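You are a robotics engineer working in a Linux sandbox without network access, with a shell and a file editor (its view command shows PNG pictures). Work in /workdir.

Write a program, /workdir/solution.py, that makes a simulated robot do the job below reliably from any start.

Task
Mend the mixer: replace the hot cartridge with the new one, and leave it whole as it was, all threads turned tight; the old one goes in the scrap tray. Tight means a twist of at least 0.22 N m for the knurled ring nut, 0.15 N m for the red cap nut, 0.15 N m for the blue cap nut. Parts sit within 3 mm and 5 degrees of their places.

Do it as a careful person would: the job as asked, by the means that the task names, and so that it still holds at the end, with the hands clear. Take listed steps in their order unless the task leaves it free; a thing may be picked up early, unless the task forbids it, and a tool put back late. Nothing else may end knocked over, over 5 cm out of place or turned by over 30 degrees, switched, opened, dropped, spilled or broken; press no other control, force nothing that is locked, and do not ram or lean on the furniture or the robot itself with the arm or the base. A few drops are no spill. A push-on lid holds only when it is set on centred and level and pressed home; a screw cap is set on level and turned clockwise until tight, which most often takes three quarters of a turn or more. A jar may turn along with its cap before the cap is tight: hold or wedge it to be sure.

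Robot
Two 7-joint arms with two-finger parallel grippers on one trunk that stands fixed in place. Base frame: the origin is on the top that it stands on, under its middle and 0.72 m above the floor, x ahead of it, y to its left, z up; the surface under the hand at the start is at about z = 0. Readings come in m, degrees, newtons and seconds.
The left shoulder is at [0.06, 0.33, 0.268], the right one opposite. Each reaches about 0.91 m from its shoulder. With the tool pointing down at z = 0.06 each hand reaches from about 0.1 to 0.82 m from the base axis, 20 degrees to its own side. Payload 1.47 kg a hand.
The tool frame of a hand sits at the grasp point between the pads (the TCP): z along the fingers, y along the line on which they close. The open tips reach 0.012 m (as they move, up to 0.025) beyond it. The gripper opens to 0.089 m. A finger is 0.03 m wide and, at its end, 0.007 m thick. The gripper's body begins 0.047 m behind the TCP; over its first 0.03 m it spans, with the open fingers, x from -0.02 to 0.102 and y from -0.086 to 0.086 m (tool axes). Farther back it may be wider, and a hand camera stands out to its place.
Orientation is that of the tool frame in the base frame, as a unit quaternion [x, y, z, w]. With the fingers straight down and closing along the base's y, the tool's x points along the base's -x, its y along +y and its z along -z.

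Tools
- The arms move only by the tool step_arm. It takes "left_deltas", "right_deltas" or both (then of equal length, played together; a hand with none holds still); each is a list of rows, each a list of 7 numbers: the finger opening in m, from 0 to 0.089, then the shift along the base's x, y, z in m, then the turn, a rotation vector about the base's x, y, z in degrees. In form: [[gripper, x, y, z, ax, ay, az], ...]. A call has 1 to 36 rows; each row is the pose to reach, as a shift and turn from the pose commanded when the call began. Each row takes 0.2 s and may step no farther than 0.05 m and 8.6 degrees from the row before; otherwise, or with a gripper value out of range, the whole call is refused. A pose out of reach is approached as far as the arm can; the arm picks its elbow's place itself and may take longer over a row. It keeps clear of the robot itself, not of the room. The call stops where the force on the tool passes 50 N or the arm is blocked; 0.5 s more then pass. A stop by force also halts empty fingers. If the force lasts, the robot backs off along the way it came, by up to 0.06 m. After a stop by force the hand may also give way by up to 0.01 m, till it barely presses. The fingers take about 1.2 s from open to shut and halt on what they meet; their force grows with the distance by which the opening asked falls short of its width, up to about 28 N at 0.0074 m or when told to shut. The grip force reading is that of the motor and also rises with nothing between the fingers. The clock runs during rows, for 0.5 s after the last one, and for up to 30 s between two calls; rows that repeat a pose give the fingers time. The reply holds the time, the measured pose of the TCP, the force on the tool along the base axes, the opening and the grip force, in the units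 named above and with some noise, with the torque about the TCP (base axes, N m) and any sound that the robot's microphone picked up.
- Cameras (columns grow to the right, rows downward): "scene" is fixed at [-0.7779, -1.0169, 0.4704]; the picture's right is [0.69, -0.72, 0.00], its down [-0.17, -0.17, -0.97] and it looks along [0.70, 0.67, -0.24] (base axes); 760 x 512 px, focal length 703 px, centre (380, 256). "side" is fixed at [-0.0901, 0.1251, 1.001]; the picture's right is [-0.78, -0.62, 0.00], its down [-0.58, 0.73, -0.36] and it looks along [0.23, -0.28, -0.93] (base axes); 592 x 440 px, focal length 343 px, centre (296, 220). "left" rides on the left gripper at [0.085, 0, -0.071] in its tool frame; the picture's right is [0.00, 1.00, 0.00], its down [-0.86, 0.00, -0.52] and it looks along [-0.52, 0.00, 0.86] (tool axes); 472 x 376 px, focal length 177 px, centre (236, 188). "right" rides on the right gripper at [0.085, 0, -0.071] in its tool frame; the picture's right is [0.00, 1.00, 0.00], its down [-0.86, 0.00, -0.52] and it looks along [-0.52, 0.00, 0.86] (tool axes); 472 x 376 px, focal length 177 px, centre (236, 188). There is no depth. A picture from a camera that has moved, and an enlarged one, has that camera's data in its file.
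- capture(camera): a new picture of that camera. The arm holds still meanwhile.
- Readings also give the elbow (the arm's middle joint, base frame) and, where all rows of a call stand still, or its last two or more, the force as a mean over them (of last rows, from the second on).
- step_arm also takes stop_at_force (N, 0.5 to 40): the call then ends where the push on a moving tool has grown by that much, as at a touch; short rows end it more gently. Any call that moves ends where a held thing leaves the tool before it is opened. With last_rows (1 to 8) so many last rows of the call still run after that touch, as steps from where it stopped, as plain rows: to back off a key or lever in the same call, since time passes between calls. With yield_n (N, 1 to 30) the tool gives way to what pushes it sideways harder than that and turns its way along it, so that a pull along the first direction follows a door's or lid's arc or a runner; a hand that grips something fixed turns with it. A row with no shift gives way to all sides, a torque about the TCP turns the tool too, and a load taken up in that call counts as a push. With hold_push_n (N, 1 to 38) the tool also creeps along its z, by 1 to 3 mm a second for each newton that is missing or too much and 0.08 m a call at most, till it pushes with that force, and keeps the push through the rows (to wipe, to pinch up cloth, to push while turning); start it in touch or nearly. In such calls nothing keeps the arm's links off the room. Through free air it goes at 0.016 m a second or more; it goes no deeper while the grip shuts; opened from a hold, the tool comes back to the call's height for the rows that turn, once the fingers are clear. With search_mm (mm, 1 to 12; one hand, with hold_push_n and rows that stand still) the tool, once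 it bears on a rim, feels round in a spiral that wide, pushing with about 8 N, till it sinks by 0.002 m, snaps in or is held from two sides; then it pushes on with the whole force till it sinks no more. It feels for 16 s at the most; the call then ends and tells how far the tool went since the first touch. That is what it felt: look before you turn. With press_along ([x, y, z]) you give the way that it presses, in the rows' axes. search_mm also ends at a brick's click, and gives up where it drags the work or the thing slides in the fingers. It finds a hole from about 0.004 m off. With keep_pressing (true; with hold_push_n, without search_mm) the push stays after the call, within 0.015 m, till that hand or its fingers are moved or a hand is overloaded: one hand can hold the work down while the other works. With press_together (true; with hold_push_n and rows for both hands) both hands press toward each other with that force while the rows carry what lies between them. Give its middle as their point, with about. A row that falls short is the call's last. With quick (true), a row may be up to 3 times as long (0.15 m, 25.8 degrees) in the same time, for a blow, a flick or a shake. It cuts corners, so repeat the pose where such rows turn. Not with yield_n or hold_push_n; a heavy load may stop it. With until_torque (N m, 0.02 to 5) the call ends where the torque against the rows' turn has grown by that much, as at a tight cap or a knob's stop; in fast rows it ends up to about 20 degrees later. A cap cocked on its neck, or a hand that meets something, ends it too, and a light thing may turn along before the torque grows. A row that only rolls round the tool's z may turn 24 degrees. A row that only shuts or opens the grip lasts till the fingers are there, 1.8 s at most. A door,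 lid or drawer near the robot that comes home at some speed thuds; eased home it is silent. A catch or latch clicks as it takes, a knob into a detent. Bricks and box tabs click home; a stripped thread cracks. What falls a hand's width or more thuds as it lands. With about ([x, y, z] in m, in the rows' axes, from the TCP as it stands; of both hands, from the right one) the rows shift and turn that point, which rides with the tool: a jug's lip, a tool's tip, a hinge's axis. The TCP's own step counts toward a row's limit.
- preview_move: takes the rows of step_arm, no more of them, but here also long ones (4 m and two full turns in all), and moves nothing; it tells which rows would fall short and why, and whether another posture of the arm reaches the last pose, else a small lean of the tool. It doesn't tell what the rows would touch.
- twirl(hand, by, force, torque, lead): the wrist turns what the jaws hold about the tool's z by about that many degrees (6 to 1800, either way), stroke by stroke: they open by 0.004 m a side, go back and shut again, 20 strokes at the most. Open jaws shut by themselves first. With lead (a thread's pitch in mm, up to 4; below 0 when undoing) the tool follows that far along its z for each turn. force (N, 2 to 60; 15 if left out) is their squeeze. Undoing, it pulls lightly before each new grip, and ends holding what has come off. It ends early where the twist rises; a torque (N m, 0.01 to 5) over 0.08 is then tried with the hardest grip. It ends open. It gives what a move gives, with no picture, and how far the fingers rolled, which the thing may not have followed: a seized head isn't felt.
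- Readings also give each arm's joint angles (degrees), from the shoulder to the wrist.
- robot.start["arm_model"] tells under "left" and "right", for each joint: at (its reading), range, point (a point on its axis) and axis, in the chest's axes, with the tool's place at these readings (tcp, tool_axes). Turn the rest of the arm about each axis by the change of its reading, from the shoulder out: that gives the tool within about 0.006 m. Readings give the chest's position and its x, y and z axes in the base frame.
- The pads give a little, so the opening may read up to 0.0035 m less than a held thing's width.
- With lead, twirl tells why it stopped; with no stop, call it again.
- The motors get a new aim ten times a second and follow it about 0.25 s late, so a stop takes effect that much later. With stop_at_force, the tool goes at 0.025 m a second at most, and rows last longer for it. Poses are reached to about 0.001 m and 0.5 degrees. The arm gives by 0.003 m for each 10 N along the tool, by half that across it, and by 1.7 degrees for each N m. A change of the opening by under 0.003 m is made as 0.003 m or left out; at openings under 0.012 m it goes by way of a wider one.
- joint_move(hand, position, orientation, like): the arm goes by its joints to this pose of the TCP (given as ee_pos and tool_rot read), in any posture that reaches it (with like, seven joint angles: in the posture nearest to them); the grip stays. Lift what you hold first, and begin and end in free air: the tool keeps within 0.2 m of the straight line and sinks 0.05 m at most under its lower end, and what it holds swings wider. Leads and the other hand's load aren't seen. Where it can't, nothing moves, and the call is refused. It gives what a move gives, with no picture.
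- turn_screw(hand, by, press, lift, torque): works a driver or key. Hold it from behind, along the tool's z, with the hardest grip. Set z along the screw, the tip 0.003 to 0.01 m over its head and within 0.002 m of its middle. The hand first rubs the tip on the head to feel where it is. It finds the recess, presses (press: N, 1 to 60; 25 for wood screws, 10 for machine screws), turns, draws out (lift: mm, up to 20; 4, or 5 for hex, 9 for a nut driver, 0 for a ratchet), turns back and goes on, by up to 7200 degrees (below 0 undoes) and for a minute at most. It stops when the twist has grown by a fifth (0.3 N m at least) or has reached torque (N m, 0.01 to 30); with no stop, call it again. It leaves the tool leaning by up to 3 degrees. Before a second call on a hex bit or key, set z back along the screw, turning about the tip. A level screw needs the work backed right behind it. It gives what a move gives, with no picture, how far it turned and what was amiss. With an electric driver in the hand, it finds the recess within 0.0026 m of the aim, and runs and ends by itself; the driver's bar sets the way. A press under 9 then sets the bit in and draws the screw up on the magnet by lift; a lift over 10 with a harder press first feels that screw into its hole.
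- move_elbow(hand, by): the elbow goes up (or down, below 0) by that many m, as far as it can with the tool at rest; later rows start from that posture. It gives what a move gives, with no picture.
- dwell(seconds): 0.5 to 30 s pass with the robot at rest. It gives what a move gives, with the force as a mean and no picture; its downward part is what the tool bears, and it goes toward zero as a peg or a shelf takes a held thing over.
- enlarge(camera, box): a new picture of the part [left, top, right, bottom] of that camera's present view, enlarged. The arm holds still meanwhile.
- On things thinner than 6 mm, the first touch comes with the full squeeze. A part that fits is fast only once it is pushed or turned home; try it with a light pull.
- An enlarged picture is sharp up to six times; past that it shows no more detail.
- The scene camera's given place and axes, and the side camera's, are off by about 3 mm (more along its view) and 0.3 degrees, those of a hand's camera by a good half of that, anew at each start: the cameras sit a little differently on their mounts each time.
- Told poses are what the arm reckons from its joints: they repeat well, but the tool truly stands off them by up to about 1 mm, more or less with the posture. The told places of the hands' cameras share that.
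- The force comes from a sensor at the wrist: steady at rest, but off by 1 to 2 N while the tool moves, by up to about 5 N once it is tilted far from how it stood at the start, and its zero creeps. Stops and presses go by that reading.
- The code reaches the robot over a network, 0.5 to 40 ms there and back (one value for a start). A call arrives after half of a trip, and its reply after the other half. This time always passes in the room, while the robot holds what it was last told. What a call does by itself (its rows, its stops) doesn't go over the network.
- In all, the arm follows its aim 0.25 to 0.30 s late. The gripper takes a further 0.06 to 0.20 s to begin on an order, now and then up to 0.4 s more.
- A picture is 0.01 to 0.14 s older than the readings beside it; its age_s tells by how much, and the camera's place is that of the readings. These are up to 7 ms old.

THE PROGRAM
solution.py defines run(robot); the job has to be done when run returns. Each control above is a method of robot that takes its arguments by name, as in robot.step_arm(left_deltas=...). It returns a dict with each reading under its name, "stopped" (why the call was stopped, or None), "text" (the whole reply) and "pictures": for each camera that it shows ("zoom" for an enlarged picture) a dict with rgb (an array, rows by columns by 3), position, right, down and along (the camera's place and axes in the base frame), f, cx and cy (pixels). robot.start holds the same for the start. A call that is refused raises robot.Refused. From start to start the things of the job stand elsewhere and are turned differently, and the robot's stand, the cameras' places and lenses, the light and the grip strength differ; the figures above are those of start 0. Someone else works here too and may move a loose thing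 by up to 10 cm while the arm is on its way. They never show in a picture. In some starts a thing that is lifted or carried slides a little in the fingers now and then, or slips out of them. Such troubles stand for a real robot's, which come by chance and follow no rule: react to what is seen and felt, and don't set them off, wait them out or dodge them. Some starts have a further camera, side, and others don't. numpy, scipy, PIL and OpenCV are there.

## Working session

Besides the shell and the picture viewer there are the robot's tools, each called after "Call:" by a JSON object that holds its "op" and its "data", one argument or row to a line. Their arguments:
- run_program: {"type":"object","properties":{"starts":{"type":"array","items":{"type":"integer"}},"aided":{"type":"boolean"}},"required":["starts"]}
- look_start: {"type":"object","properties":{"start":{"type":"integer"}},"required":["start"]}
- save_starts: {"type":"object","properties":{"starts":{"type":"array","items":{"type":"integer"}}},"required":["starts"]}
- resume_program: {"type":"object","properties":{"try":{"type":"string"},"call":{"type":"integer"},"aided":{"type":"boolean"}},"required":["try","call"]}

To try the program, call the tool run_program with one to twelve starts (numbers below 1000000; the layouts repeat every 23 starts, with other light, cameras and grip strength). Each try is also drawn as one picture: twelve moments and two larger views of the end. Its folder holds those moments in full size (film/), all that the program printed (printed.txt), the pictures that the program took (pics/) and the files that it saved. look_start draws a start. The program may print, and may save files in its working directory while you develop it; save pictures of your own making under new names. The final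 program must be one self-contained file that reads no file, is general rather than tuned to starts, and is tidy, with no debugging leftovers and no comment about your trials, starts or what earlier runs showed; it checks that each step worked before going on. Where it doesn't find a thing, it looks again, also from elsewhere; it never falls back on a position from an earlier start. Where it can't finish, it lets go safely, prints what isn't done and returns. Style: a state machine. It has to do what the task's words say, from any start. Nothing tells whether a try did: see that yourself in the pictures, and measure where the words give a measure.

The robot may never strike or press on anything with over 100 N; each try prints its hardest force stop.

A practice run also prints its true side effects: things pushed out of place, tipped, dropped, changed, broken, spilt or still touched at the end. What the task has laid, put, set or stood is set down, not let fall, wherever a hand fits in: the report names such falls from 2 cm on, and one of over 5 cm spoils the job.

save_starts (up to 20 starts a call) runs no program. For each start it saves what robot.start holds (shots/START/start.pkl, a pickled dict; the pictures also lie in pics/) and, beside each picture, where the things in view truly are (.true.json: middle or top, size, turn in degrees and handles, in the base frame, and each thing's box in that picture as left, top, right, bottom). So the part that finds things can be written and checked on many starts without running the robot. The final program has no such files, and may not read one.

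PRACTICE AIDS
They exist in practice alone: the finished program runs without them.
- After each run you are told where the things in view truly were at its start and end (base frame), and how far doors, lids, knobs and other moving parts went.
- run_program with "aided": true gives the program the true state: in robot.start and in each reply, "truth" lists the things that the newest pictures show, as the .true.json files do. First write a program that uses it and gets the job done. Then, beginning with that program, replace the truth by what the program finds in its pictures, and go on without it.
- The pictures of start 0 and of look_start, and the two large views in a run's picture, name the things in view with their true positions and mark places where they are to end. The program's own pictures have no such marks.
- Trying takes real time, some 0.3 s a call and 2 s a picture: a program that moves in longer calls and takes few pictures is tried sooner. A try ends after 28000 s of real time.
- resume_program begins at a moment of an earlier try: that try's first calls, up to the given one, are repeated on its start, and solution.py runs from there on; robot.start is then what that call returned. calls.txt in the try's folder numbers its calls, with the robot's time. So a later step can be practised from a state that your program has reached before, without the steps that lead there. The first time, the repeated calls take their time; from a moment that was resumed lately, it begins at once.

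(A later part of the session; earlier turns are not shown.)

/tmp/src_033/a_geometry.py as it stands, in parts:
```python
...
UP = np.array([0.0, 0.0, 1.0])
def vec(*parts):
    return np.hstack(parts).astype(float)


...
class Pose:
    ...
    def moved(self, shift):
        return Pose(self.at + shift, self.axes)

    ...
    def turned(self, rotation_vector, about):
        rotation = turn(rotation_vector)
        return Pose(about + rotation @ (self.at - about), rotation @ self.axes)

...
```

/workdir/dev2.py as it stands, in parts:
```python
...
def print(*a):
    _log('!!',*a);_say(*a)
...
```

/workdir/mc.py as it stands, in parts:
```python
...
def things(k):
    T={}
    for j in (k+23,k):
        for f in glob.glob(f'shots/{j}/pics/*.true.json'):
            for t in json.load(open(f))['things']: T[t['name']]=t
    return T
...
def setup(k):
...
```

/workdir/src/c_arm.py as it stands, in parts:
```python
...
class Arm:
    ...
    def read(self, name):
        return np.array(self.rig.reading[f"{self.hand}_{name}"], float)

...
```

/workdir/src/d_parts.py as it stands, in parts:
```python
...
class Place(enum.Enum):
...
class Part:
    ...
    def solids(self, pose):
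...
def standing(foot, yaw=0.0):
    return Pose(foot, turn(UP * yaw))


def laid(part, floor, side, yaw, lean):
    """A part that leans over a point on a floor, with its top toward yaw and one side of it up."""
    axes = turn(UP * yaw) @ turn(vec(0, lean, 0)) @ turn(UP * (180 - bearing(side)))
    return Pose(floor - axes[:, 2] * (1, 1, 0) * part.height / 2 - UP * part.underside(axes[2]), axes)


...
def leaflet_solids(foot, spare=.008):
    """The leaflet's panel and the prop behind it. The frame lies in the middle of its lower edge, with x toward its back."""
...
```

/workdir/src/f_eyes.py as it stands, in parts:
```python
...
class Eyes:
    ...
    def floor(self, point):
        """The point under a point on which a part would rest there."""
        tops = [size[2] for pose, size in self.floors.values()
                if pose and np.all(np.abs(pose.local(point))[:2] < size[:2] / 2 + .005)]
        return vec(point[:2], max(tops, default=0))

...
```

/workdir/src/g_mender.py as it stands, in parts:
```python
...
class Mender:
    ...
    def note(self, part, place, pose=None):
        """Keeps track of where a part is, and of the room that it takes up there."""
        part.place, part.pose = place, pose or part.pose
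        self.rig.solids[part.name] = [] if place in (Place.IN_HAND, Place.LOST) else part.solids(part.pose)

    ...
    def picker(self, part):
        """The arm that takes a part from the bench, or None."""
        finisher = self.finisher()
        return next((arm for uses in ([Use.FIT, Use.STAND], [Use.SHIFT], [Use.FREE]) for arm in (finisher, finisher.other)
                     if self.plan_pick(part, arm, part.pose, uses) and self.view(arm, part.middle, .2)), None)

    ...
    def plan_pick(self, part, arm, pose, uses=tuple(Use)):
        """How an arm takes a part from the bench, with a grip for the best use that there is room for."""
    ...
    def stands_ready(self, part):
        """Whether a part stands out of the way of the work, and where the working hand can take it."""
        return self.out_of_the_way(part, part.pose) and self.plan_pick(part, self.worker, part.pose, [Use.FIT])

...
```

```bash
cd /workdir && sed -n 401,760p src/g_mender.py
```

```text
    def withdraw(self):
        arm = self.arm
        if arm.load:
            self.park()
        self.rise(arm)
        arm.travel(ready_pose(arm))
        return State.DONE

    # Choosing arms, grips and places

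    def engage(self, arm):
        """Sets an arm to work, with the other one out of its way."""
        self.arm, idle = arm, arm.other
        if not idle.stowed:
            idle.travel(ready_pose(idle))
            idle.take_posture(vec(ASIDE if idle is self.worker else BEHIND, np.clip(idle.posture[6], -120, 120)))
            idle.stowed = True
        if arm.stowed:
            arm.stowed = False
            arm.travel(ready_pose(arm))

    def finisher(self):
        """The arm that takes the part to where the job wants it."""
        if self.goal is not Goal.SCRAPPED:
            return self.worker
        return min(self.rig.arms.values(), key=lambda arm: length(shoulder(arm.hand) - self.tray.at))

    def picker(self, part):
        """The arm that takes a part from the bench, or None."""
        finisher = self.finisher()
        return next((arm for uses in ([Use.FIT, Use.STAND], [Use.SHIFT], [Use.FREE]) for arm in (finisher, finisher.other)
                     if self.plan_pick(part, arm, part.pose, uses) and self.view(arm, part.middle, .2)), None)

    def neighbours(self, part):
        """The other parts that lie on the bench near a part, the nearest first."""
        others = {length(other.pose.at - part.pose.at): other for other in self.parts
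                  if other is not part and other.place is Place.ON_BENCH}
        return [others[distance] for distance in sorted(others) if distance < .15]

    def place_of(self, pose):
        inside = np.all(np.abs(self.tray.local(pose.at))[:2] < TRAY_SIZE[:2] / 2)
        return Place.IN_TRAY if inside and self.goal is Goal.SCRAPPED else Place.ON_BENCH

    def plan_reach(self, part):
        """The widest swing that the hand has round a part on a valve, at the least tilt that will do."""
        yaws = np.arange(0, 360, 5.0)
        wanted = 100 if part.tight else 30 if part.rod else 15
        self.rig.solids["rod"] = part.solids(part.home)[1:] if part.rod else []
        reaches = []
        for tilt in (0, 6, 12, 18, 21, 24):
            ways = [[pose.carrying(part.grip(yaw, tilt)) for pose in (part.home, part.lifted)] for yaw in yaws]
            slack = np.min([self.worker.slack_along(ways, opening, ignore=[part.name for part in self.parts])[0]
                            for opening in (part.width, part.ease)], axis=0)
            blocked = np.flatnonzero(np.tile(slack < .0015, 2))
            widest = np.argmax(np.diff(blocked))
            low, high = 5.0 * (blocked[widest] + 1), 5.0 * (blocked[widest + 1] - 1)
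            surplus = max(0, high - low - wanted) / 2
            if high >= low:
                reaches.append(Reach(tilt, low + surplus, high - surplus))
        del self.rig.solids["rod"]
        best = max(reaches, key=lambda reach: reach.high - reach.low - reach.tilt * .6, default=None)
        if best is None or part.tight and best.high - best.low < 20:
            raise Setback(f"the hand has no room at the {part.name}")
        return best

    def grips(self, part, pose, use):
        """The grips on a part that are good for a use, each with the part's width there and its cost."""
        yaws, up = np.arange(0, 360, 10.0), pose.axes[2]
        if use is Use.FREE:
            return list(part.odd_grips(up))
        if up[2] > .7 and use is Use.FIT:
            return [(part.grip(yaw, part.reach.tilt), part.width, 0) for yaw in ([part.reach.middle] if part.rod else yaws)]
        if up[2] > .7:
            return [(part.grip(yaw, tilt), part.width, tilt / 10000) for yaw in yaws for tilt in (0, 20, 40)
                    if use is Use.STAND]
        if use is Use.FIT or use is Use.STAND and up[2] < -.7:
            return []
        if up[2] < -.7:
            return [(part.turning_grip(up, heading(yaw), .5, roll), part.width, 0) for yaw in yaws for roll in (0, 180)]
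        next_up = turn(unit(np.cross(UP, up)) * part.steady) @ UP
        shares = (.5, .4, .3, .2, 0, -.2, -.25, -.3, -.35, -.45)
        shares = shares[2:] if use is Use.SHIFT else shares[:4 if part.steady else 2]
        holds = [part] if use is Use.STAND else [part, replace(part, hold=.004, width=2 * part.radius)]
        return [(hold.turning_grip(up, next_up, share, roll), hold.width, rank / 500)
                for hold in holds for rank, share in enumerate(shares) for roll in (0, 180)]

    def plan_pick(self, part, arm, pose, uses=tuple(Use)):
        """How an arm takes a part from the bench, with a grip for the best use that there is room for."""
        for use in uses:
            grips = self.grips(part, pose, use) if use is not Use.FIT or arm is self.worker else []
            slides = self.slides(part, pose) if use is Use.FREE else [np.zeros(3)]
            for slide, width in product(slides, sorted({width for _, width, _ in grips})):
                gape = width + .008 if use is Use.FREE else part.gape
                picks = [(Pick(grip, back, slide, width, gape, use), cost) for grip, held, cost in grips
                         if held == width for back in (UP * HOVER, pose.carrying(grip).axes[:, 2] * -HOVER)]
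                picks = list(compress(picks, self.comes_free(part, pose.moved(slide), [pick.back for pick, _ in picks])))
                ways = [[pose.carrying(pick.grip).moved(shift) for shift in pick.way] for pick, _ in picks]
                best = arm.easiest(ways, gape, costs=np.array([cost for _, cost in picks])) if picks else None
                if best is not None:
                    return picks[best][0]
        return None

    def comes_free(self, part, pose, shifts):
        """Along which of the shifts a part gets away from what stands by it."""
        balls = part.balls(pose)
        steps = np.pad(shifts, ((0, 0), (0, 1)))[:, None, None] * np.linspace(.1, 1, 10)[:, None, None]
        ways = (balls + steps).reshape(len(shifts), -1, 4)
        return np.all([gap(ways, [solid]) > min(gap(balls, [solid]), 0) - .003
                       for name, solids in self.rig.solids.items() if name != part.name for solid in solids], axis=0)

    def slides(self, part, pose):
        """No shift at all, and the shortest level ones after which a part can be lifted straight up."""
        shifts = [heading(yaw) * far for far in (.015, .03, .05, .075) for yaw in range(0, 360, 30)]
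        return [np.zeros(3)] + [shift for shift in compress(shifts, self.comes_free(part, pose, shifts))
                                if self.comes_free(part, pose.moved(shift), [UP * HOVER])][:4]

    def plan_work(self):
        """Plans the reach to each part on the valve, and the room that the working hand sweeps there."""
        for part in self.parts:
            part.reach = self.plan_reach(part)
        poses = [pose.carrying(part.grip(yaw, part.reach.tilt)) for part in self.parts
                 for pose in (part.home, part.lifted) for yaw in np.linspace(part.reach.low, part.reach.high, 5)]
        frames = link_frames(self.worker.hand, solve_postures(self.worker.hand, poses)[0])
        hand = np.vstack([finger_balls(.05)[::4], palm_balls(.05)])
        balls = np.concatenate([placed(hand, *frames[-1]), arm_balls(self.worker.hand, frames, (4, 5))], axis=1)
        self.work_zone = Balls(balls.reshape(-1, 4))

    def out_of_the_way(self, part, pose):
        return gap(part.balls(pose), [self.work_zone]) > TRAVEL_ROOM + .01

    def stands_ready(self, part):
        """Whether a part stands out of the way of the work, and where the working hand can take it."""
        return self.out_of_the_way(part, part.pose) and self.plan_pick(part, self.worker, part.pose, [Use.FIT])

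    def way_down(self, arm, pose):
        """The poses of the tool that lower the held part to a pose."""
        tool = pose.carrying(arm.load.pose.inverse())
        return [tool.raised(HOVER), tool.raised(HOVER / 2), tool]

    def plan_spot(self, part):
        """A free place on the bench for the held part, from which it can be taken on: how to put it
        there, on its foot if the grip allows, and how it will then rest."""
        arm, finisher = self.arm, self.finisher()
        spots = self.eyes.bare_spots()
        balls = np.column_stack([spots + UP * .01, np.full(len(spots), ELBOW_ROOM + part.radius)])[:, None, :]
        things = [solid for name, solids in self.rig.solids.items() if name != "table" for solid in solids]
        room = gap(balls, things)
        costs = length(spots - self.mixer.at) + length(spots - vec(arm.aim.at[:2], 0)) - 4 * np.minimum(room, ELBOW_ROOM)
        costs += sum(length(spots - point) < .035 for point in self.vacated)
        spots = spots[room > 0][np.argsort(costs[room > 0])]
        grip, gape = arm.load.pose.inverse(), arm.load.gape
        side = grip.axes @ (vec(0, 0, -1) if abs(grip.axes[2, 2]) < .99 else vec(1, 0, 0))
        for lean in (0, part.steady, 90, 180):
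            use = Use.FIT if finisher is self.worker and lean < 45 else Use.STAND if lean <= 90 else Use.SHIFT
            tool = laid(part, np.zeros(3), side, 0, lean).carrying(grip)
            if tool.axes[2, 2] > -.25 or placed(finger_balls(gape), *stacked([tool]))[0, :, 2].min() < .0045:
                continue
            for spot, yaws in product(spots[::2], np.split(np.arange(0, 360, 15), 4 if lean == 90 else 1)):
                poses = [laid(part, spot, side, yaw, lean) for yaw in yaws]
                poses = [pose for pose in poses if self.out_of_the_way(part, pose)]
                ways = [self.way_down(arm, pose) for pose in poses]
                best = arm.easiest(ways, gape, roomy=True) if ways else None
                if best is None:
                    continue
                rest = poses[best] if lean > 45 else standing(spot, bearing(poses[best].axes[:, 0]))
                if self.plan_pick(part, finisher, rest, [use]):
                    return poses[best], rest
        raise Setback(f"there is no free place for the {part.name}")

    # Looking

    def view(self, arm, point, distance, sides=tuple(product(range(0, 360, 20), (0, 25, 50)))):
        """A pose with the hand's camera on one of the sides (yaw, slant) of a point, or None.

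        It is as nearly straight over the point as there is room for.
        """
        for far in (distance, distance + .1):
            poses = [view_pose(point, yaw, slant, far) for yaw, slant in sides]
            best = arm.easiest([[pose] for pose in poses], arm.opening, roomy=True,
                               costs=np.array([slant / 2000 for _, slant in sides]))
            if best is not None:
                return poses[best]
        return None

    def go_and_view(self, point, distance):
        pose = self.view(self.arm, point, distance)
        if not pose:
            raise Setback("the camera does not get there")
        with self.arm.attempt(pose):
            self.arm.travel(pose)

    def look_for(self, part, point, reach):
        """The best sighting of a part within reach of a point, if the camera gets there."""
        try:
            self.go_and_view(point, .3)
        except Setback:
            return best_of([])
        return self.eyes.spot(part, self.arm, point, reach)

    def unseen(self, name):
        """The setback of not seeing a thing. The next look will be from elsewhere."""
        self.arm.shunned.append(self.arm.aim)
        return Setback(f"the {name} is not to be seen")

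    def look_at(self, part):
        """Makes sure just how a part stands."""
        self.go_and_view(part.middle, .2)
        pose = self.eyes.locate(part, self.arm, part.middle).sure
        self.note(part, self.place_of(pose) if pose else Place.LOST, pose)
        if not pose:
            raise self.unseen(part.name)
        if part.cupped and abs(pose.axes[2, 2]) < .7:
            self.look_at_end(part)

    def look_at_end(self, part):
        """Makes sure which way round a lying part is, if the camera gets a clear view of an end."""
        sides = [(bearing(part.pose.axes[:, 2]) + end + off, 50) for end in (0, 180) for off in (0, -15, 15, -30, 30)]
        screens = [solid for name, solids in self.rig.solids.items() if name != part.name for solid in solids]
        sides = [(yaw, slant) for yaw, slant in sides
                 if in_sight(part.middle[None], view_pose(part.middle, yaw, slant, .2).world(CAMERA_MOUNT), screens)]
        pose = sides and self.view(self.arm, part.middle, .2, sides)
        if pose:
            with self.arm.attempt(pose):
                self.arm.travel(pose)
            self.note(part, part.place, self.eyes.end_on(part, self.arm))

    # Handling

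    def put(self, pose):
        """Lowers the held part to a pose until the bench bears it, and lets go."""
        arm, part = self.arm, self.arm.load.part
        hover, _, down = self.way_down(arm, pose)
        with arm.attempt(down):
            arm.travel(hover)
            arm.go(down.raised(.02))
            if arm.feel_toward(down.raised(-.008)) > .008 + .02:
                raise Setback(f"something is in the way of the {part.name}")
        arm.let_go(arm.load.gape)

    def park(self):
        part = self.arm.load.part
        pose, rest = self.plan_spot(part)
        self.put(pose)
        self.note(part, Place.ON_BENCH, rest)
        self.back_off(part)

    def back_off(self, part):
        """Takes the open fingers straight up, clear of a part."""
        top = self.over_valve(part) if part.place is not Place.ON_BENCH else self.arm.aim.at[2] + HOVER
        if self.arm.glide(Pose(vec(self.arm.aim.at[:2], top), self.arm.aim.axes)):
            raise Setback(f"the hand met something over the {part.name}")

    def over_valve(self, part):
        return part.lifted.carrying(part.grip(0, part.reach.tilt)).at[2]

    def rise(self, arm):
        """Takes a hand that is low among things straight up, as far as there is room for it."""
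        for _ in range(8):
            here, above = ([[arm.aim.raised(height)]] for height in (0, .015))
            if arm.slack_along(here, arm.opening, room=TRAVEL_ROOM)[0][0] >= 0:
                return
            if arm.slack_along(above, arm.opening, ignore=[part.name for part in self.parts])[0][0] < -.004:
                return
            arm.glide(above[0][0], .008)

    def come_to_valve(self, part):
        """Brings the open fingers down round a part on a valve, unless they are there."""
        self.engage(self.worker)
        arm, grip = self.worker, part.grip(part.reach.middle, part.reach.tilt)
        if length(part.home.local(arm.aim.world(UP * tip_reach(part.width))) - UP * part.hold) < .016:
            return
        arm.set_grip(part.ease + .004)
        arm.travel(part.lifted.carrying(grip))
        if arm.feel_toward(part.loose.carrying(grip), force=5) > .003:
            raise Setback(f"the fingers met something on their way to the {part.name}")

    def arc(self, part, yaw, pose):
        """The tool's poses on the way round a part on a valve, from where the hand is to a yaw."""
        now = bearing(part.home.axes.T @ self.worker.aim.axes[:, 1]) + 90
        now = part.reach.middle + wrap(now - part.reach.middle)
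        count = max(1, int(np.ceil(abs(yaw - now) / (ROW_TURN - .4))))
        return [pose.carrying(part.grip(y, part.reach.tilt)) for y in np.linspace(now, yaw, count + 1)[1:]]

    def go_round(self, part, yaw, pose, then=()):
        """Opens the fingers and takes them round a part on a valve, and then to further openings."""
        arm, opening = self.worker, max(self.worker.grip, part.ease)
        arc = self.arc(part, yaw, pose)
        steps = [(pose, opening) for pose in [arm.aim] + arc + arc[-1:]] + [(arc[-1], last) for last in then]
        if arm.play(steps, about=part.home.at + UP * part.hold):
            raise Setback(f"the hand met something at the {part.name}")

    def regrip(self, part, yaw, pose=None):
        """Takes hold of a part on a valve anew, from the side of yaw."""
        self.go_round(part, yaw, pose or part.home, then=[0])
        if not self.worker.holds(part.width):
            if part.place is Place.ON_VALVE and self.worker.opening < part.width:
                self.note(part, Place.LOST)
            raise Setback(f"the fingers did not close on the {part.name}")

    def turn(self, part, yaw, **options):
        """Turns the part that the fingers hold on a valve. Tells why it stopped, or None."""
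        arc = self.arc(part, yaw, part.home)
        return self.worker.play([(pose, 0) for pose in arc + arc[-1:]], about=part.home.at + UP * part.hold,
                                **options)

    def feel_axis(self, part):
        """Finds the valve's axis: from whatever side the fingers grip a nut, it lies midway between them."""
        arm = self.worker
        for _ in range(4):
            normals, offsets = [], []
            for yaw in (part.reach.high, part.reach.low):
                self.go_round(part, yaw, part.home, then=[0])
                if abs(arm.opening - part.width) > .007:
                    raise Setback(f"the fingers did not close on the {part.name}")
                normals.append(arm.pose.axes[:2, 1])
                offsets.append((arm.pose.world(UP * tip_reach(part.width)) - part.home.at) @ arm.pose.axes[:, 1])
            shift = vec(np.linalg.solve(normals, offsets), 0)
            for other in self.parts:
                if other.seat <= part.seat:
                    other.home = other.home.moved(shift)
            if length(shift) < .0007:
                return

    def press_down(self, pose, force):
        """Pushes what is on the valve down. Tells whether the hand has come to a pose, and bears there with a force."""
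        arm, level = self.worker, pose.at[2] + .002
        return arm.work(UP * -.004, lambda gain, push: gain < .0008 and push > force and arm.pose.at[2] < level)

    def screw_home(self, part):
        """Turns a nut clockwise until it bears well over the twist it needs. Tells whether it does."""
        reach, last = part.reach, 0.0
        while part.undone > -540:
            self.regrip(part, reach.high)
            part.undone -= reach.high - reach.low
            if self.turn(part, reach.low, until_torque=part.tight):
                twist = self.wrench(part, part.tight * 1.5 + .03)
                if twist >= part.tight * 1.5 + .03 or min(twist, last) >= part.tight * 1.15:
                    return True
                last = twist
        return False

    def wrench(self, part, enough):
        """Takes a new grip on a nut and turns it little by little. Tells the greatest twist it bore."""
        arm, most = self.worker, 0.0
        self.go_round(part, part.reach.high, part.home)
        rest = arm.twist(part.home.at)
        self.regrip(part, part.reach.high)
        for yaw in np.arange(part.reach.high - 3, part.reach.low, -3):
            self.turn(part, yaw)
            most = max(most, arm.twist(part.home.at) - rest)
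            if most >= enough:
                break
        return most


def run(robot):
    Mender(robot).run()
```

```bash
cd /workdir && cat ck.py && echo ------ && cat mc.py && echo ----- && cat dev2.py dev_eyes.py dev_drop.py sm.sh vr.py; ls runs | tail -12
```

```text
exec(open('mc.py').read().split("if __name__")[0])
for k in range(23):
    m=setup(k);T=things(k);t=T['new cartridge'];new=m.parts[-1];c=vec(t['centre'])
    t0=time.time();out=[]
    if t['tilt']<20: poses=[standing(c-UP*.039)]
    else: poses=[laid(new,m.eyes.floor(c),vec(1,0,0),t['yaw']+d,90) for d in (0,180)]
    for pose in poses:
        m.note(new,Place.ON_BENCH,pose);a=m.picker(new)
        out.append((a and a.hand,a and m.plan_pick(new,a,pose).use.name,bool(m.stands_ready(new))))
    print(k,m.worker.hand,c,t['tilt'],t['yaw'],out,round(time.time()-t0,1),flush=True)
------
"""How often can a fallen part be got at?"""
import pickle,json,glob,time,sys,os,cv2
import numpy as np;np.set_printoptions(precision=3,suppress=True,linewidth=200)
for f in sorted(glob.glob('src/[a-g]_*.py')): exec(compile(open(f).read(),f,'exec'))
def things(k):
    T={}
    for j in (k+23,k):
        for f in glob.glob(f'shots/{j}/pics/*.true.json'):
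            for t in json.load(open(f))['things']: T[t['name']]=t
    return T
class Kin:
    class Refused(Exception): pass
    def __init__(s,k): s.start=pickle.load(open(f'shots/{k}/start.pkl','rb'))
def setup(k):
    R=Kin(k);m=Mender(R);T=things(k);ty=T['scrap tray']['centre'][1];mixer=standing(vec(.065,ty+.375,0))
    m.tray=standing(vec(.235,ty,0));L=T['leaflet'];y=L['yaw']+90;rack=standing(vec(.235,ty+.6,0))
    m.leaflet=standing(vec(L['centre'][:2],0)-heading(y)*.0985,y)
    m.rig.solids.update(tray=tray_solids(m.tray),leaflet=leaflet_solids(m.leaflet),rack=rack_solids(rack))
    m.place_mixer(mixer);mid=mixer.world(vec(0,-.075,0))
    near,m.worker=sorted(m.rig.arms.values(),key=lambda arm:length(shoulder(arm.hand)-mid));m.arm=m.worker
    m.eyes.floors={'plate':(standing(mid),PLATE_SIZE),'tray':(m.tray,vec(TRAY_SIZE[:2],TRAY_FLOOR)),'rack':(rack,RACK_SIZE)}
    m.eyes.bare_spots=lambda:np.array([(x,y,0) for x in np.arange(.16,.44,.02) for y in np.arange(-.6,.6,.02) if abs(y-mid[1])<.6])
    m.rig.reading=dict(m.rig.reading)
    for a in m.rig.arms.values():
        q=solve_postures(a.hand,[ready_pose(a)])[0][0] if a is m.worker else vec(BEHIND,0);p=tool_pose(a.hand,q);a.stowed=a is not m.worker;a.aim=p
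        m.rig.reading.update({a.hand+'_ee_pos':p.at,a.hand+'_tool_rot':Rotation.from_matrix(p.axes).as_quat(),a.hand+'_joint angles':q})
    m.plan_work();m.mid=mid;return m
def skin(p):
    pts=[circle(UP*z,p.radius if z<=CARTRIDGE_BODY or p.width==2*p.radius else .004,12) for z in np.linspace(0,p.height,7)]
    if p.rod: pts.append(line((0,0,.009),(p.rod,0,.009)))
    return np.vstack(pts)
def clear(m,p,pose):
    S=[s for n,ss in m.rig.solids.items() if n!=p.name for s in ss]+POLE+column('left')+column('right')
    X=pose.world(skin(p));return min(s.distance(X).min() for s in S)>-.0006
def fall(m,p,rng):
    while True:
        pt=vec(rng.uniform(.02,.34),m.mid[1]+rng.uniform(-.35,.22),0);fl=m.eyes.floor(pt);P=resting_poses(p,fl)
        kind='lie' if 'cart' in p.name else 'up' if p.rod else rng.choice(['up','down','lie'])
        pose=P[rng.integers(len(P))] if p.rod else P[0] if kind=='up' else P[1] if kind=='down' else P[rng.integers(2,len(P))]
        if not clear(m,p,pose): continue
        d=unit(np.cross(UP,pose.axes[:,2])) if kind=='lie' else heading(rng.uniform(0,360))
        for _ in range(int(rng.uniform(0,.1 if kind=='lie' else .04)/.002)):
            q=pose.moved(d*.002)
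            if not clear(m,p,q) or m.eyes.floor(q.world(UP*p.height/2))[2]!=fl[2]: break
            pose=q
        if pose.at[0]>-.03: return kind,pose
def cases(layouts=(2,8,0,13),n=12):
    rng=np.random.default_rng(0)
    for k in layouts:
        m=setup(k)
        for i,p in enumerate(m.parts):
            if i==4: continue
            for j,o in enumerate(m.parts): 
                m.rig.solids[o.name]=o.solids(o.home) if (j>i and j<5) else []
                o.place=Place.ON_VALVE
            m.jobs=[(Goal.FITTED,p)]
            for _ in range(n*(2 if i==5 else 1)):
                kind,pose=fall(m,p,rng);m.note(p,Place.ON_BENCH,pose);yield k,m,p,kind,pose
if __name__=='__main__':
    from collections import Counter
    C=Counter();N=Counter();t=time.time();bad=[]
    for k,m,p,kind,pose in cases():
        a=m.picker(p);N[p.name,kind]+=1
        if not a: C[p.name,kind]+=1;bad.append((k,p.name,kind,pose.world(UP*p.height/2)-m.mid,round(bearing(pose.axes[:,0 if p.rod else 2]))))
    print({k:f'{C[k]}/{N[k]}' for k in N},sum(C.values()),sum(N.values()),time.time()-t)
    if 'v' in sys.argv: [print(*b) for b in bad]
-----
import time as _time
np.set_printoptions(precision=4,suppress=True,linewidth=200)
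_say=print
def _log(*a): open('log.txt','a').write(' '.join(map(str,a))+'\n')
def print(*a):
    _log('!!',*a);_say(*a)
_call=Rig.call
def _logged(self,control,**k):
    self.n=getattr(self,'n',0)+1
    try: r=_call(self,control,**k)
    except Declined as e:
        _log(f'  #{self.n} DECLINED',str(e)[:150]);raise
    if control in('step_arm','joint_move','dwell'):
        h=k.get('hand') or ('left' if 'left_deltas' in k else 'right')
        rows=k.get(h+'_deltas',[])
        opt={a[:6]:b for a,b in k.items() if a in('stop_at_force','until_torque','hold_push_n','search_mm')}
        ex=[l[:200] for l in r['text'].split('\n') if not l.startswith(('left','right','time','chest','stopped','truth'))]
        _log(f"  #{self.n} {control[:5]}{len(rows) or ''} {h[0]} t={r['time']} p={r[h+'_ee_pos']} F={r[h+'_ft_force']} Mz={r[h+'_moment'][2]} o={r[h+'_opening']} g={r[h+'_finger_force']} q={[round(x) for x in r[h+'_joint angles']]} {opt or ''} {r['stopped'] or ''} {ex or ''}")
    return r
Rig.call=_logged
def _wrap(name):
    f=getattr(Mender,name)
    def g(self):
        _log(f"@ {name} {self.part.name if self.jobs else ''} call {getattr(self.rig,'n',0)} t={self.rig.reading['time']} cpu={_time.process_time():.0f}")
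        return f(self)
    setattr(Mender,name,g)
for _s in State:
    if _s.name not in('DONE','NEXT_JOB'): _wrap(_s.name.lower())
import json as _json
_TAG=['']
_NAMES={'red cap nut':'red cap nut','lever':'tap lever','shroud':'chrome shroud','ring nut':'knurled ring nut','old cartridge':'hot cartridge','new cartridge':'new cartridge'}
_call2=Rig.call
_TRUTH=[None]
def _pics(self,control,**k):
    r=_call2(self,control,**k)
    if control in('capture','enlarge'):
        _TRUTH[0]=r.get('truth');e=M[0].eyes;a=self.arms.get(k['camera'])
        open('looks.jsonl','a').write(_json.dumps(dict(n=self.n,cam=k['camera'],zoom=control=='enlarge',tag=_TAG[0],truth=r.get('truth'),grey=np.array(e.greys.get(k['camera'],0)).tolist(),offset=(a.pose.axes@e.offsets[a.hand]).tolist() if a else 0))+'\n')
    return r
Rig.call=_pics
def _show(p): return f"{p.at} x{bearing(p.axes[:,0]):.1f} z{p.axes[:,2].round(2)}" if isinstance(p,Pose) else str(p)
def _eye(name):
    f=getattr(Eyes,name)
    def g(self,*a):
        part=next((x for x in a if isinstance(x,Part)),None)
        _TAG[0]=name+(' '+part.name if part else '')
        R=r=f(self,*a);ex=''
        if isinstance(r,Sighting): _SCORE[0]=r.score;r=r.pose
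        if part and _TRUTH[0]:
            ts=[t for t in _TRUTH[0] if t['name']==_NAMES[part.name]]
            ref=r.world(vec(.022 if part.rod else 0,0,part.height/2)) if isinstance(r,Pose) and name!='mixer' else part.home.at
            if ts:
                t=min(ts,key=lambda t:length(vec(t['centre'])-ref));ex=f"TRUE {t['centre']} yaw {t['yaw']} tilt {t['tilt']} err {((ref-t['centre'])*1000).round(1)}"
        _log('   E',name,part.name if part else '',[_show(x) for x in r] if isinstance(r,tuple) else _show(r),'score %.2f'%_SCORE[0],ex)
        return R
    setattr(Eyes,name,g)
for _n in('survey','mixer','tray','in_tray','locate','spot','still_there','rod_yaw','correct','end_on'): _eye(_n)
_SCORE=[0];_sure=Sighting.sure.fget
def _su(s): _SCORE[0]=s.score;return _sure(s)
Sighting.sure=property(_su)
_axis=Mender.feel_axis
def _fa(self,part):
    _axis(self,part);_log('   axis',part.home.at,part.reach)
Mender.feel_axis=_fa
_twist=Arm.twist
def _tw(self,about):
    t=_twist(self,about);_log('   twist',round(t,3));return t
Arm.twist=_tw
_sr=Picture.shows_ring
def _sr2(s,*a):
    v=_sr(s,*a);_log('   mouth %.2f'%v);return v
Picture.shows_ring=_sr2
M=[None]
def run(robot):
    M[0]=Mender(robot);M[0].run()


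# dev only: lets parts fall on purpose, to practise the recovery
_RNG=[None];_PLAN={}
def _due(arm):
    if not arm.load: return None
    if _RNG[0] is None: _RNG[0]=np.random.default_rng(int(arm.rig.robot.start['pictures']['scene']['rgb'].sum()))
    key=id(arm.load) if _PLAN.get('part') is not arm.load.part or _PLAN.get('load') is not arm.load else None
    if key: _PLAN.update(part=arm.load.part,load=arm.load,left=int(_RNG[0].integers(0,3)) if _RNG[0].random()<P_DROP else 99)
    _PLAN['left']-=1
    return _RNG[0].uniform(.1,.9) if _PLAN['left']==-1 else None
def _drop(arm,pose,share,stride):
    poses=arm.line(arm.aim,pose,stride);k=int(len(poses)*share);load=arm.load
    _log(f'!! DROP {load.part.name} at {poses[k].at} stride {stride}')
    poses=(poses+poses[-1:]*4)[:k+4];arm.load=None
    arm.play([(p,0 if i<k else load.width+.02) for i,p in enumerate(poses)]);arm.set_grip(0);arm.load=load;arm.aim=arm.pose
    raise Slipped(f'the {load.part.name} slipped from the fingers')
_go=Arm.go;_swing=Arm.swing
def _g(self,pose,stride=.025):
    s=_due(self)
    if s: _drop(self,pose,s,stride)
    return _go(self,pose,stride)
def _s(self,posture):
    s=_due(self)
    if s: _drop(self,tool_pose(self.hand,posture),s,.04)
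    return _swing(self,posture)
Arm.go=_g;Arm.swing=_s
P_DROP=.25
#!/bin/bash
# sm.sh run: the story of a run in brief
grep -E '^!!|   E spot|^@ (make_room|withdraw)' runs/$1/log.txt | sed -E 's/ score / s/; s/\[ +/[/g; s/ +/ /g; s/ t=.*//' | cut -c1-${2:-170} | uniq | head -${3:-40}
# replay helper for runs made with dev_eyes.py
exec(open('vb.py').read())
def records(run):
    L=[json.loads(l) for l in open(f'runs/{run}/looks.jsonl')]
    fs=sorted(glob.glob(f'runs/{run}/pics/*_zoom.png'),key=lambda f:int(os.path.basename(f).split('_')[0]))
    Z=[l for l in L if l['zoom']]
    assert len(fs)>=len(Z),(len(fs),len(Z))
    for l,f in zip(Z,fs): l['file']=f
    return Z
def picture(l):
    p=pic(l['file']);return p,Picture(p,l['grey'],np.array(l['offset']))
035_start120
035_start125
035_start130
035_start138
035_start139
036_start140
036_start142
036_start143
036_start144
036_start152
036_start154
036_start156
```

```bash
cd /workdir && sed -i 's/load.width+.02)/min(.089,load.width+.02))/' dev_drop.py && head -c 5000 runs/036_start156/log.txt | cut -c1-230 | head -50; ls runs/036_start156 runs/036_start156/pics | head -40
```

```text
@ survey new cartridge call 0 t=0.0 cpu=0
  #1 step_4 l t=1.4 p=[0.4199, 0.4844, 0.3998] F=[0.1, 0.6, 0.4] Mz=0.0 o=0.0887 g=0.0 q=[-72, -20, 38, 104, 12, 92, 145]   
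  #2 step_4 r t=2.8 p=[0.3898, 0.0336, 0.3996] F=[0.3, 0.0, -0.1] Mz=-0.01 o=0.0887 g=0.1 q=[42, 5, 6, 83, 0, 92, -132]   
  #3 joint l t=6.0 p=[0.2501, 0.2501, 0.3997] F=[0.3, 0.3, 0.1] Mz=0.0 o=0.0887 g=0.1 q=[22, -50, 1, 127, 0, 102, 22]   
  #4 joint r t=8.2 p=[0.3385, -0.1307, 0.4313] F=[0.2, 0.1, 0.1] Mz=0.01 o=0.0887 g=0.0 q=[31, -23, 4, 105, 0, 97, -55]   
  #5 joint r t=10.5 p=[0.2499, -0.25, 0.3996] F=[-0.1, 0.1, 0.0] Mz=0.0 o=0.0887 g=0.2 q=[22, -49, 1, 127, 0, 102, 22]   
   E survey  ['[0.0655 0.2245 0.    ] x0.2 z[0. 0. 1.]', '[ 0.2373 -0.1483  0.    ] x0.1 z[0. 0. 1.]', '[0.2942 0.2876 0.    ] x-13.3 z[0. 0. 1.]', '[0.237 0.449 0.   ] x0.6 z[0. 0. 1.]'] score 0.66 
   E locate new cartridge [0.212  0.3787 0.01  ] x-27.4 z[-1.   -0.03  0.  ] score 0.64 TRUE [0.172, 0.378, 0.01] yaw -88.0 tilt 90 err [ 1.  -0.2  0. ]
   E spot new cartridge [0.212  0.3787 0.01  ] x-27.4 z[-1.   -0.03  0.  ] score 0.64 TRUE [0.172, 0.378, 0.01] yaw -88.0 tilt 90 err [ 1.  -0.2  0. ]
   E locate new cartridge [ 0.1858 -0.2206  0.014 ] x-117.8 z[-0.02  1.    0.  ] score 0.10 TRUE [0.172, 0.378, 0.01] yaw -88.0 tilt 90 err [  13.1 -559.6    4. ]
   E locate new cartridge [ 0.1886 -0.0836  0.014 ] x59.3 z[-0.03 -1.    0.  ] score 0.09 TRUE [0.172, 0.378, 0.01] yaw -88.0 tilt 90 err [  15.3 -500.6    4. ]
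   E locate new cartridge [ 0.2779 -0.0944  0.014 ] x-36.9 z[-0.99  0.14  0.  ] score 0.12 TRUE [0.172, 0.378, 0.01] yaw -88.0 tilt 90 err [  67.2 -467.     4. ]
   E locate new cartridge [ 0.1882 -0.0932  0.014 ] x157.3 z[0.99 0.11 0.  ] score 0.12 TRUE [0.172, 0.378, 0.01] yaw -88.0 tilt 90 err [  55. -467.    4.]
   E locate new cartridge [ 0.1468 -0.0864  0.014 ] x151.9 z[1.   0.01 0.  ] score 0.08 TRUE [0.172, 0.378, 0.01] yaw -88.0 tilt 90 err [  13.8 -463.9    4. ]
   E spot new cartridge [ 0.1882 -0.0932  0.014 ] x157.3 z[0.99 0.11 0.  ] score 0.12 TRUE [0.172, 0.378, 0.01] yaw -88.0 tilt 90 err [  55. -467.    4.]
  #24 joint l t=24.0 p=[0.2501, 0.2503, 0.3997] F=[0.6, 0.1, -0.2] Mz=0.0 o=0.0887 g=0.0 q=[22, -50, 1, 127, 0, 102, 22]   
  #25 joint l t=27.8 p=[0.2966, 0.549, 0.4789] F=[0.1, 0.3, -0.4] Mz=-0.01 o=0.0887 g=0.1 q=[-43, -28, 0, 103, 0, 99, 26]   
  #26 joint l t=30.5 p=[-0.0757, 0.7572, 0.52] F=[0.4, 0.2, 0.1] Mz=0.01 o=0.0887 g=0.1 q=[-100, -6, -6, 78, -1, 96, 30]   
  #27 joint l t=32.3 p=[-0.4989, 0.5324, 0.3119] F=[-0.2, -0.2, 0.3] Mz=0.01 o=0.0887 g=0.0 q=[-157, 25, -5, 70, 2, 85, 21]   
  #28 joint r t=34.6 p=[0.0501, 0.1414, 0.2431] F=[-0.1, -0.3, -0.1] Mz=0.01 o=0.0887 g=0.0 q=[87, 0, 4, 115, 0, 66, 11]   
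   E mixer red cap nut [0.0648 0.2226 0.    ] x0.1 z[0. 0. 1.] score 0.78 TRUE [0.065, 0.225, 0.106] yaw -90.0 tilt 0 err [ 0.5 -0.5 -8. ]
@ pick_up new cartridge call 30 t=34.6 cpu=17
  #31 joint r t=38.9 p=[0.2503, -0.2503, 0.4] F=[0.1, 0.5, -0.1] Mz=0.0 o=0.0887 g=0.0 q=[21, -49, 1, 127, 0, 102, 22]   
  #32 joint r t=40.6 p=[0.3407, -0.4331, 0.4368] F=[-0.2, -0.1, 0.0] Mz=-0.01 o=0.0887 g=0.0 q=[-20, -30, 0, 110, 0, 100, 22]   
  #33 joint l t=44.0 p=[-0.0365, 0.7025, 0.3746] F=[0.2, 0.5, 0.0] Mz=-0.02 o=0.0887 g=0.1 q=[-102, -3, -3, 94, 2, 105, 23]   
  #34 joint l t=46.9 p=[0.2793, 0.5225, 0.4081] F=[0.3, 0.3, 0.2] Mz=-0.01 o=0.0887 g=0.2 q=[-37, -26, -4, 111, 0, 104, 24]   
  #35 joint l t=48.8 p=[0.2494, 0.2507, 0.3999] F=[0.6, 0.5, -0.1] Mz=0.01 o=0.0887 g=0.1 q=[22, -50, 1, 127, 0, 102, 22]   
  #36 joint l t=50.4 p=[0.2187, 0.3952, 0.1009] F=[0.1, 0.6, 0.1] Mz=0.02 o=0.0887 g=0.1 q=[-21, -32, 0, 167, -1, 66, -1]   
   E locate new cartridge [0.2135 0.3792 0.01  ] x-27.0 z[-1.   -0.03  0.  ] score 0.60 TRUE [0.172, 0.378, 0.01] yaw -88.0 tilt 90 err [2.5 0.  0. ]
@ pick_up new cartridge call 37 t=50.4 cpu=20
@ make_room new cartridge call 37 t=50.4 cpu=21
!! MAKE_ROOM: neither hand gets at the new cartridge
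@ recover new cartridge call 37 t=50.4 cpu=21
  #38 step_1 l t=53.9 p=[0.2189, 0.395, 0.1009] F=[0.4, 0.3, 0.2] Mz=0.01 o=0.0887 g=0.0 q=[-21, -33, 0, 167, -1, 66, -1]   
@ search new cartridge call 38 t=53.9 cpu=21
  #39 joint l t=57.4 p=[0.2279, 0.4634, 0.2291] F=[0.7, 0.8, 0.2] Mz=-0.02 o=0.0887 g=0.0 q=[-40, -56, 1, 158, 1, 77, -140]   
   E locate new cartridge [0.2112 0.3785 0.01  ] x-27.0 z[-1.   -0.03  0.  ] score 0.70 TRUE [0.172, 0.378, 0.01] yaw -88.0 tilt 90 err [ 0.2 -0.8  0. ]
   E spot new cartridge [0.2112 0.3785 0.01  ] x-27.0 z[-1.   -0.03  0.  ] score 0.70 TRUE [0.172, 0.378, 0.01] yaw -88.0 tilt 90 err [ 0.2 -0.8  0. ]
@ pick_up new cartridge call 41 t=57.4 cpu=23
  #42 joint l t=62.9 p=[0.2179, 0.3945, 0.1009] F=[0.1, 0.8, 0.3] Mz=0.04 o=0.0887 g=0.0 q=[-22, -33, 0, 167, 0, 66, -2]   
   E locate new cartridge [0.2135 0.379  0.01  ] x-27.0 z[-1.   -0.03  0.  ] score 0.60 TRUE [0.172, 0.378, 0.01] yaw -88.0 tilt 90 err [ 2.5 -0.3  0. ]
@ pick_up new cartridge call 43 t=62.9 cpu=25
@ make_r
runs/036_start156:
calls.txt
film
film.png
log.txt
looks.jsonl
pics
printed.txt
solution.py

runs/036_start156/pics:
000_left.json
000_left.png
000_right.json
000_right.png
000_scene.json
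000_scene.png
000_side.json
000_side.png
007_left.json
007_left.png
008_right.json
008_right.png
009_zoom.json
009_zoom.png
011_zoom.json
011_zoom.png
012_zoom.json
012_zoom.png
013_zoom.json
013_zoom.png
014_zoom.json
014_zoom.png
015_zoom.json
015_zoom.png
016_zoom.json
016_zoom.png
017_zoom.json
017_zoom.png
018_zoom.json
```

View /workdir/runs/036_start156/pics/000_side.png

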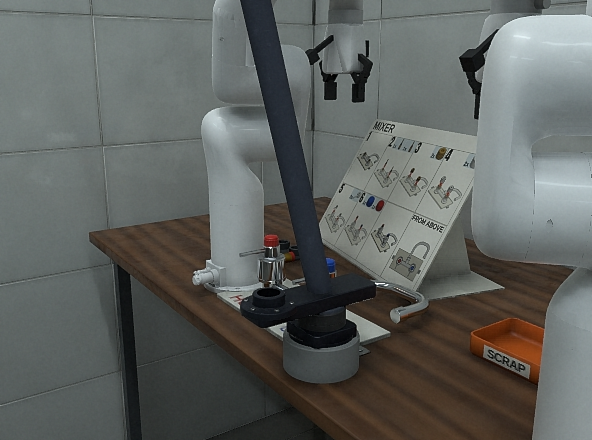

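```bash
cd /workdir && time python ck.py; grep -l 'layout' runs/*/calls.txt 2>/dev/null | head -2; for r in runs/*; do s=${r##*start}; if [ $((s % 23)) = 18 ] || [ $((s % 23)) = 9 ]; then echo $r $((s%23)) $(tail -1 $r/printed.txt | cut -c1-80); fi; done
```

```text
0 left [0.063 0.123 0.039] 0 151.0 [('left', 'STAND', False)] 0.8
1 left [ 0.082 -0.02   0.047] 0 99.0 [('left', 'STAND', False)] 0.2
2 right [0.223 0.264 0.039] 0 -115.0 [('right', 'FIT', True)] 0.3
3 right [0.245 0.274 0.039] 0 83.0 [('right', 'FIT', True)] 0.4
4 right [0.382 0.404 0.039] 0 -113.0 [('right', 'FIT', True)] 0.4
5 left [0.127 0.038 0.039] 0 -157.0 [('left', 'FIT', True)] 0.3
6 right [0.119 0.111 0.047] 0 164.0 [('right', 'FIT', False)] 0.2
7 right [0.315 0.448 0.039] 0 -102.0 [('right', 'STAND', False)] 0.7
8 right [0.268 0.102 0.039] 0 133.0 [('right', 'FIT', True)] 0.3
9 right [0.178 0.217 0.01 ] 90 -10.0 [('right', 'SHIFT', False), ('right', 'SHIFT', False)] 0.3
10 right [0.197 0.255 0.039] 0 -117.0 [('right', 'FIT', True)] 0.3
11 right [0.24  0.289 0.039] 0 108.0 [('right', 'FIT', True)] 0.4
12 right [0.197 0.272 0.039] 0 80.0 [('right', 'FIT', True)] 0.3
13 right [0.204 0.319 0.039] 0 93.0 [('right', 'FIT', True)] 0.3
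14 right [0.113 0.124 0.047] 0 97.0 [('right', 'FIT', False)] 0.2
15 left [0.168 0.09  0.039] 0 26.0 [('left', 'FIT', True)] 0.3
16 right [0.256 0.426 0.045] 0 -5.0 [('right', 'FIT', True)] 0.3
17 right [0.225 0.336 0.039] 0 -101.0 [('right', 'FIT', True)] 0.3
18 right [0.172 0.378 0.01 ] 90 -88.0 [('left', 'SHIFT', False), ('left', 'STAND', False)] 0.4
19 right [0.174 0.416 0.01 ] 90 90.0 [('left', 'STAND', False), ('left', 'SHIFT', False)] 0.4
20 right [0.199 0.209 0.039] 0 -132.0 [('right', 'FIT', True)] 0.3
21 right [0.193 0.212 0.039] 0 -78.0 [('right', 'FIT', True)] 0.3
22 right [0.228 0.204 0.039] 0 170.0 [('right', 'FIT', True)] 0.3
runs/004_start18 18
runs/004_start9 9
runs/025_start18 18 Not done: straighten the lever, which is on the valve.
runs/025_start9 9 Not done: straighten the lever, which is on the valve.
runs/026_start9 9 chest axes: [[1.0, 0.0, 0.0], [0.0, 1.0, 0.0], [0.0, 0.0, 1.0]]
runs/027_start18 18 chest axes: [[1.0, 0.0, 0.0], [0.0, 1.0, 0.0], [0.0, 0.0, 1.0]]
runs/028_start18 18 left hand would fall short: row 1, 2 (row 1: the arm would meet the robot's body
runs/029_start55 9 The mixer is mended.
runs/029_start64 18 The mixer is mended.
runs/031_start78 9 The mixer is mended.
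runs/031_start87 18 The mixer is mended.
runs/032_start101 9 The mixer is mended.
runs/032_start110 18 Not done: straighten the lever, which is on the bench.
runs/033_start124 9 The mixer is mended.
runs/036_start156 18 Not done: straighten the lever, which is on the valve.
real	0m57.289s
user	0m54.428s
sys	0m0.344s
```

```bash
cd /workdir && cat > ck2.py <<'E'
exec(open('mc.py').read().split("if __name__")[0])
rng=np.random.default_rng(0)
from collections import Counter
for k in [int(a) for a in sys.argv[2:]] or range(23):
    m=setup(k);T=things(k);t=T['new cartridge'];new=m.parts[-1];c=vec(t['centre']);C=Counter();t0=time.time()
    for _ in range(int(sys.argv[1])):
        d=lambda s:vec(rng.uniform(-s,s,2),0)
        m.rig.solids['leaflet']=leaflet_solids(m.leaflet.moved(d(.004)).turned(UP*rng.uniform(-1,1),m.leaflet.at))
        if t['tilt']<20: pose=standing(c-UP*.039+d(.004))
        else: pose=laid(new,m.eyes.floor(c)+d(.004),vec(1,0,0),{18:182,19:0,9:80}[k]+rng.uniform(-2,2)+180*(len(os.environ.get('R',''))>0),90)
        m.note(new,Place.ON_BENCH,pose);a=m.picker(new)
        C[(a and a.hand,a and m.plan_pick(new,a,pose).use.name,bool(m.stands_ready(new)))]+=1
    print(k,dict(C),round(time.time()-t0,1),flush=True)
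E
python ck2.py 20 18 19 9; grep -h 'E spot new' runs/033_start124/log.txt runs/03*_start{88,111}/log.txt | head -8 | cut -c1-200
```

```text
18 {('left', 'SHIFT', False): 11, (None, None, False): 5, ('right', 'FREE', False): 4} 13.9
19 {(None, None, False): 14, ('left', 'STAND', False): 5, ('right', 'FREE', False): 1} 26.6
9 {('right', 'SHIFT', False): 20} 3.3
   E spot new cartridge [0.1728 0.1789 0.01  ] x-129.1 z[0.18 0.98 0.  ] score 0.64 
   E spot new cartridge [0.1769 0.2171 0.01  ] x82.4 z[ 0.36 -0.93  0.  ] score 0.14 
   E spot new cartridge [0.216  0.4143 0.01  ] x-29.2 z[-1.    0.01  0.  ] score 0.62 
   E spot new cartridge [0.212 0.414 0.01 ] x-29.2 z[-1.    0.01  0.  ] score 0.63 TRUE [0.174, 0.416, 0.01] yaw 90.0 tilt 90 err [-1.  -1.7  0. ]
   E spot new cartridge None score 0.00 TRUE [0.174, 0.416, 0.01] yaw 90.0 tilt 90 err [-110.5 -188.5   20. ]
   E spot new cartridge [0.2284 0.2774 0.01  ] x17.6 z[-0.69 -0.73  0.  ] score 0.61 TRUE [0.204, 0.253, 0.01] yaw 137.0 tilt 90 err [-2.4 -3.9  0. ]
```

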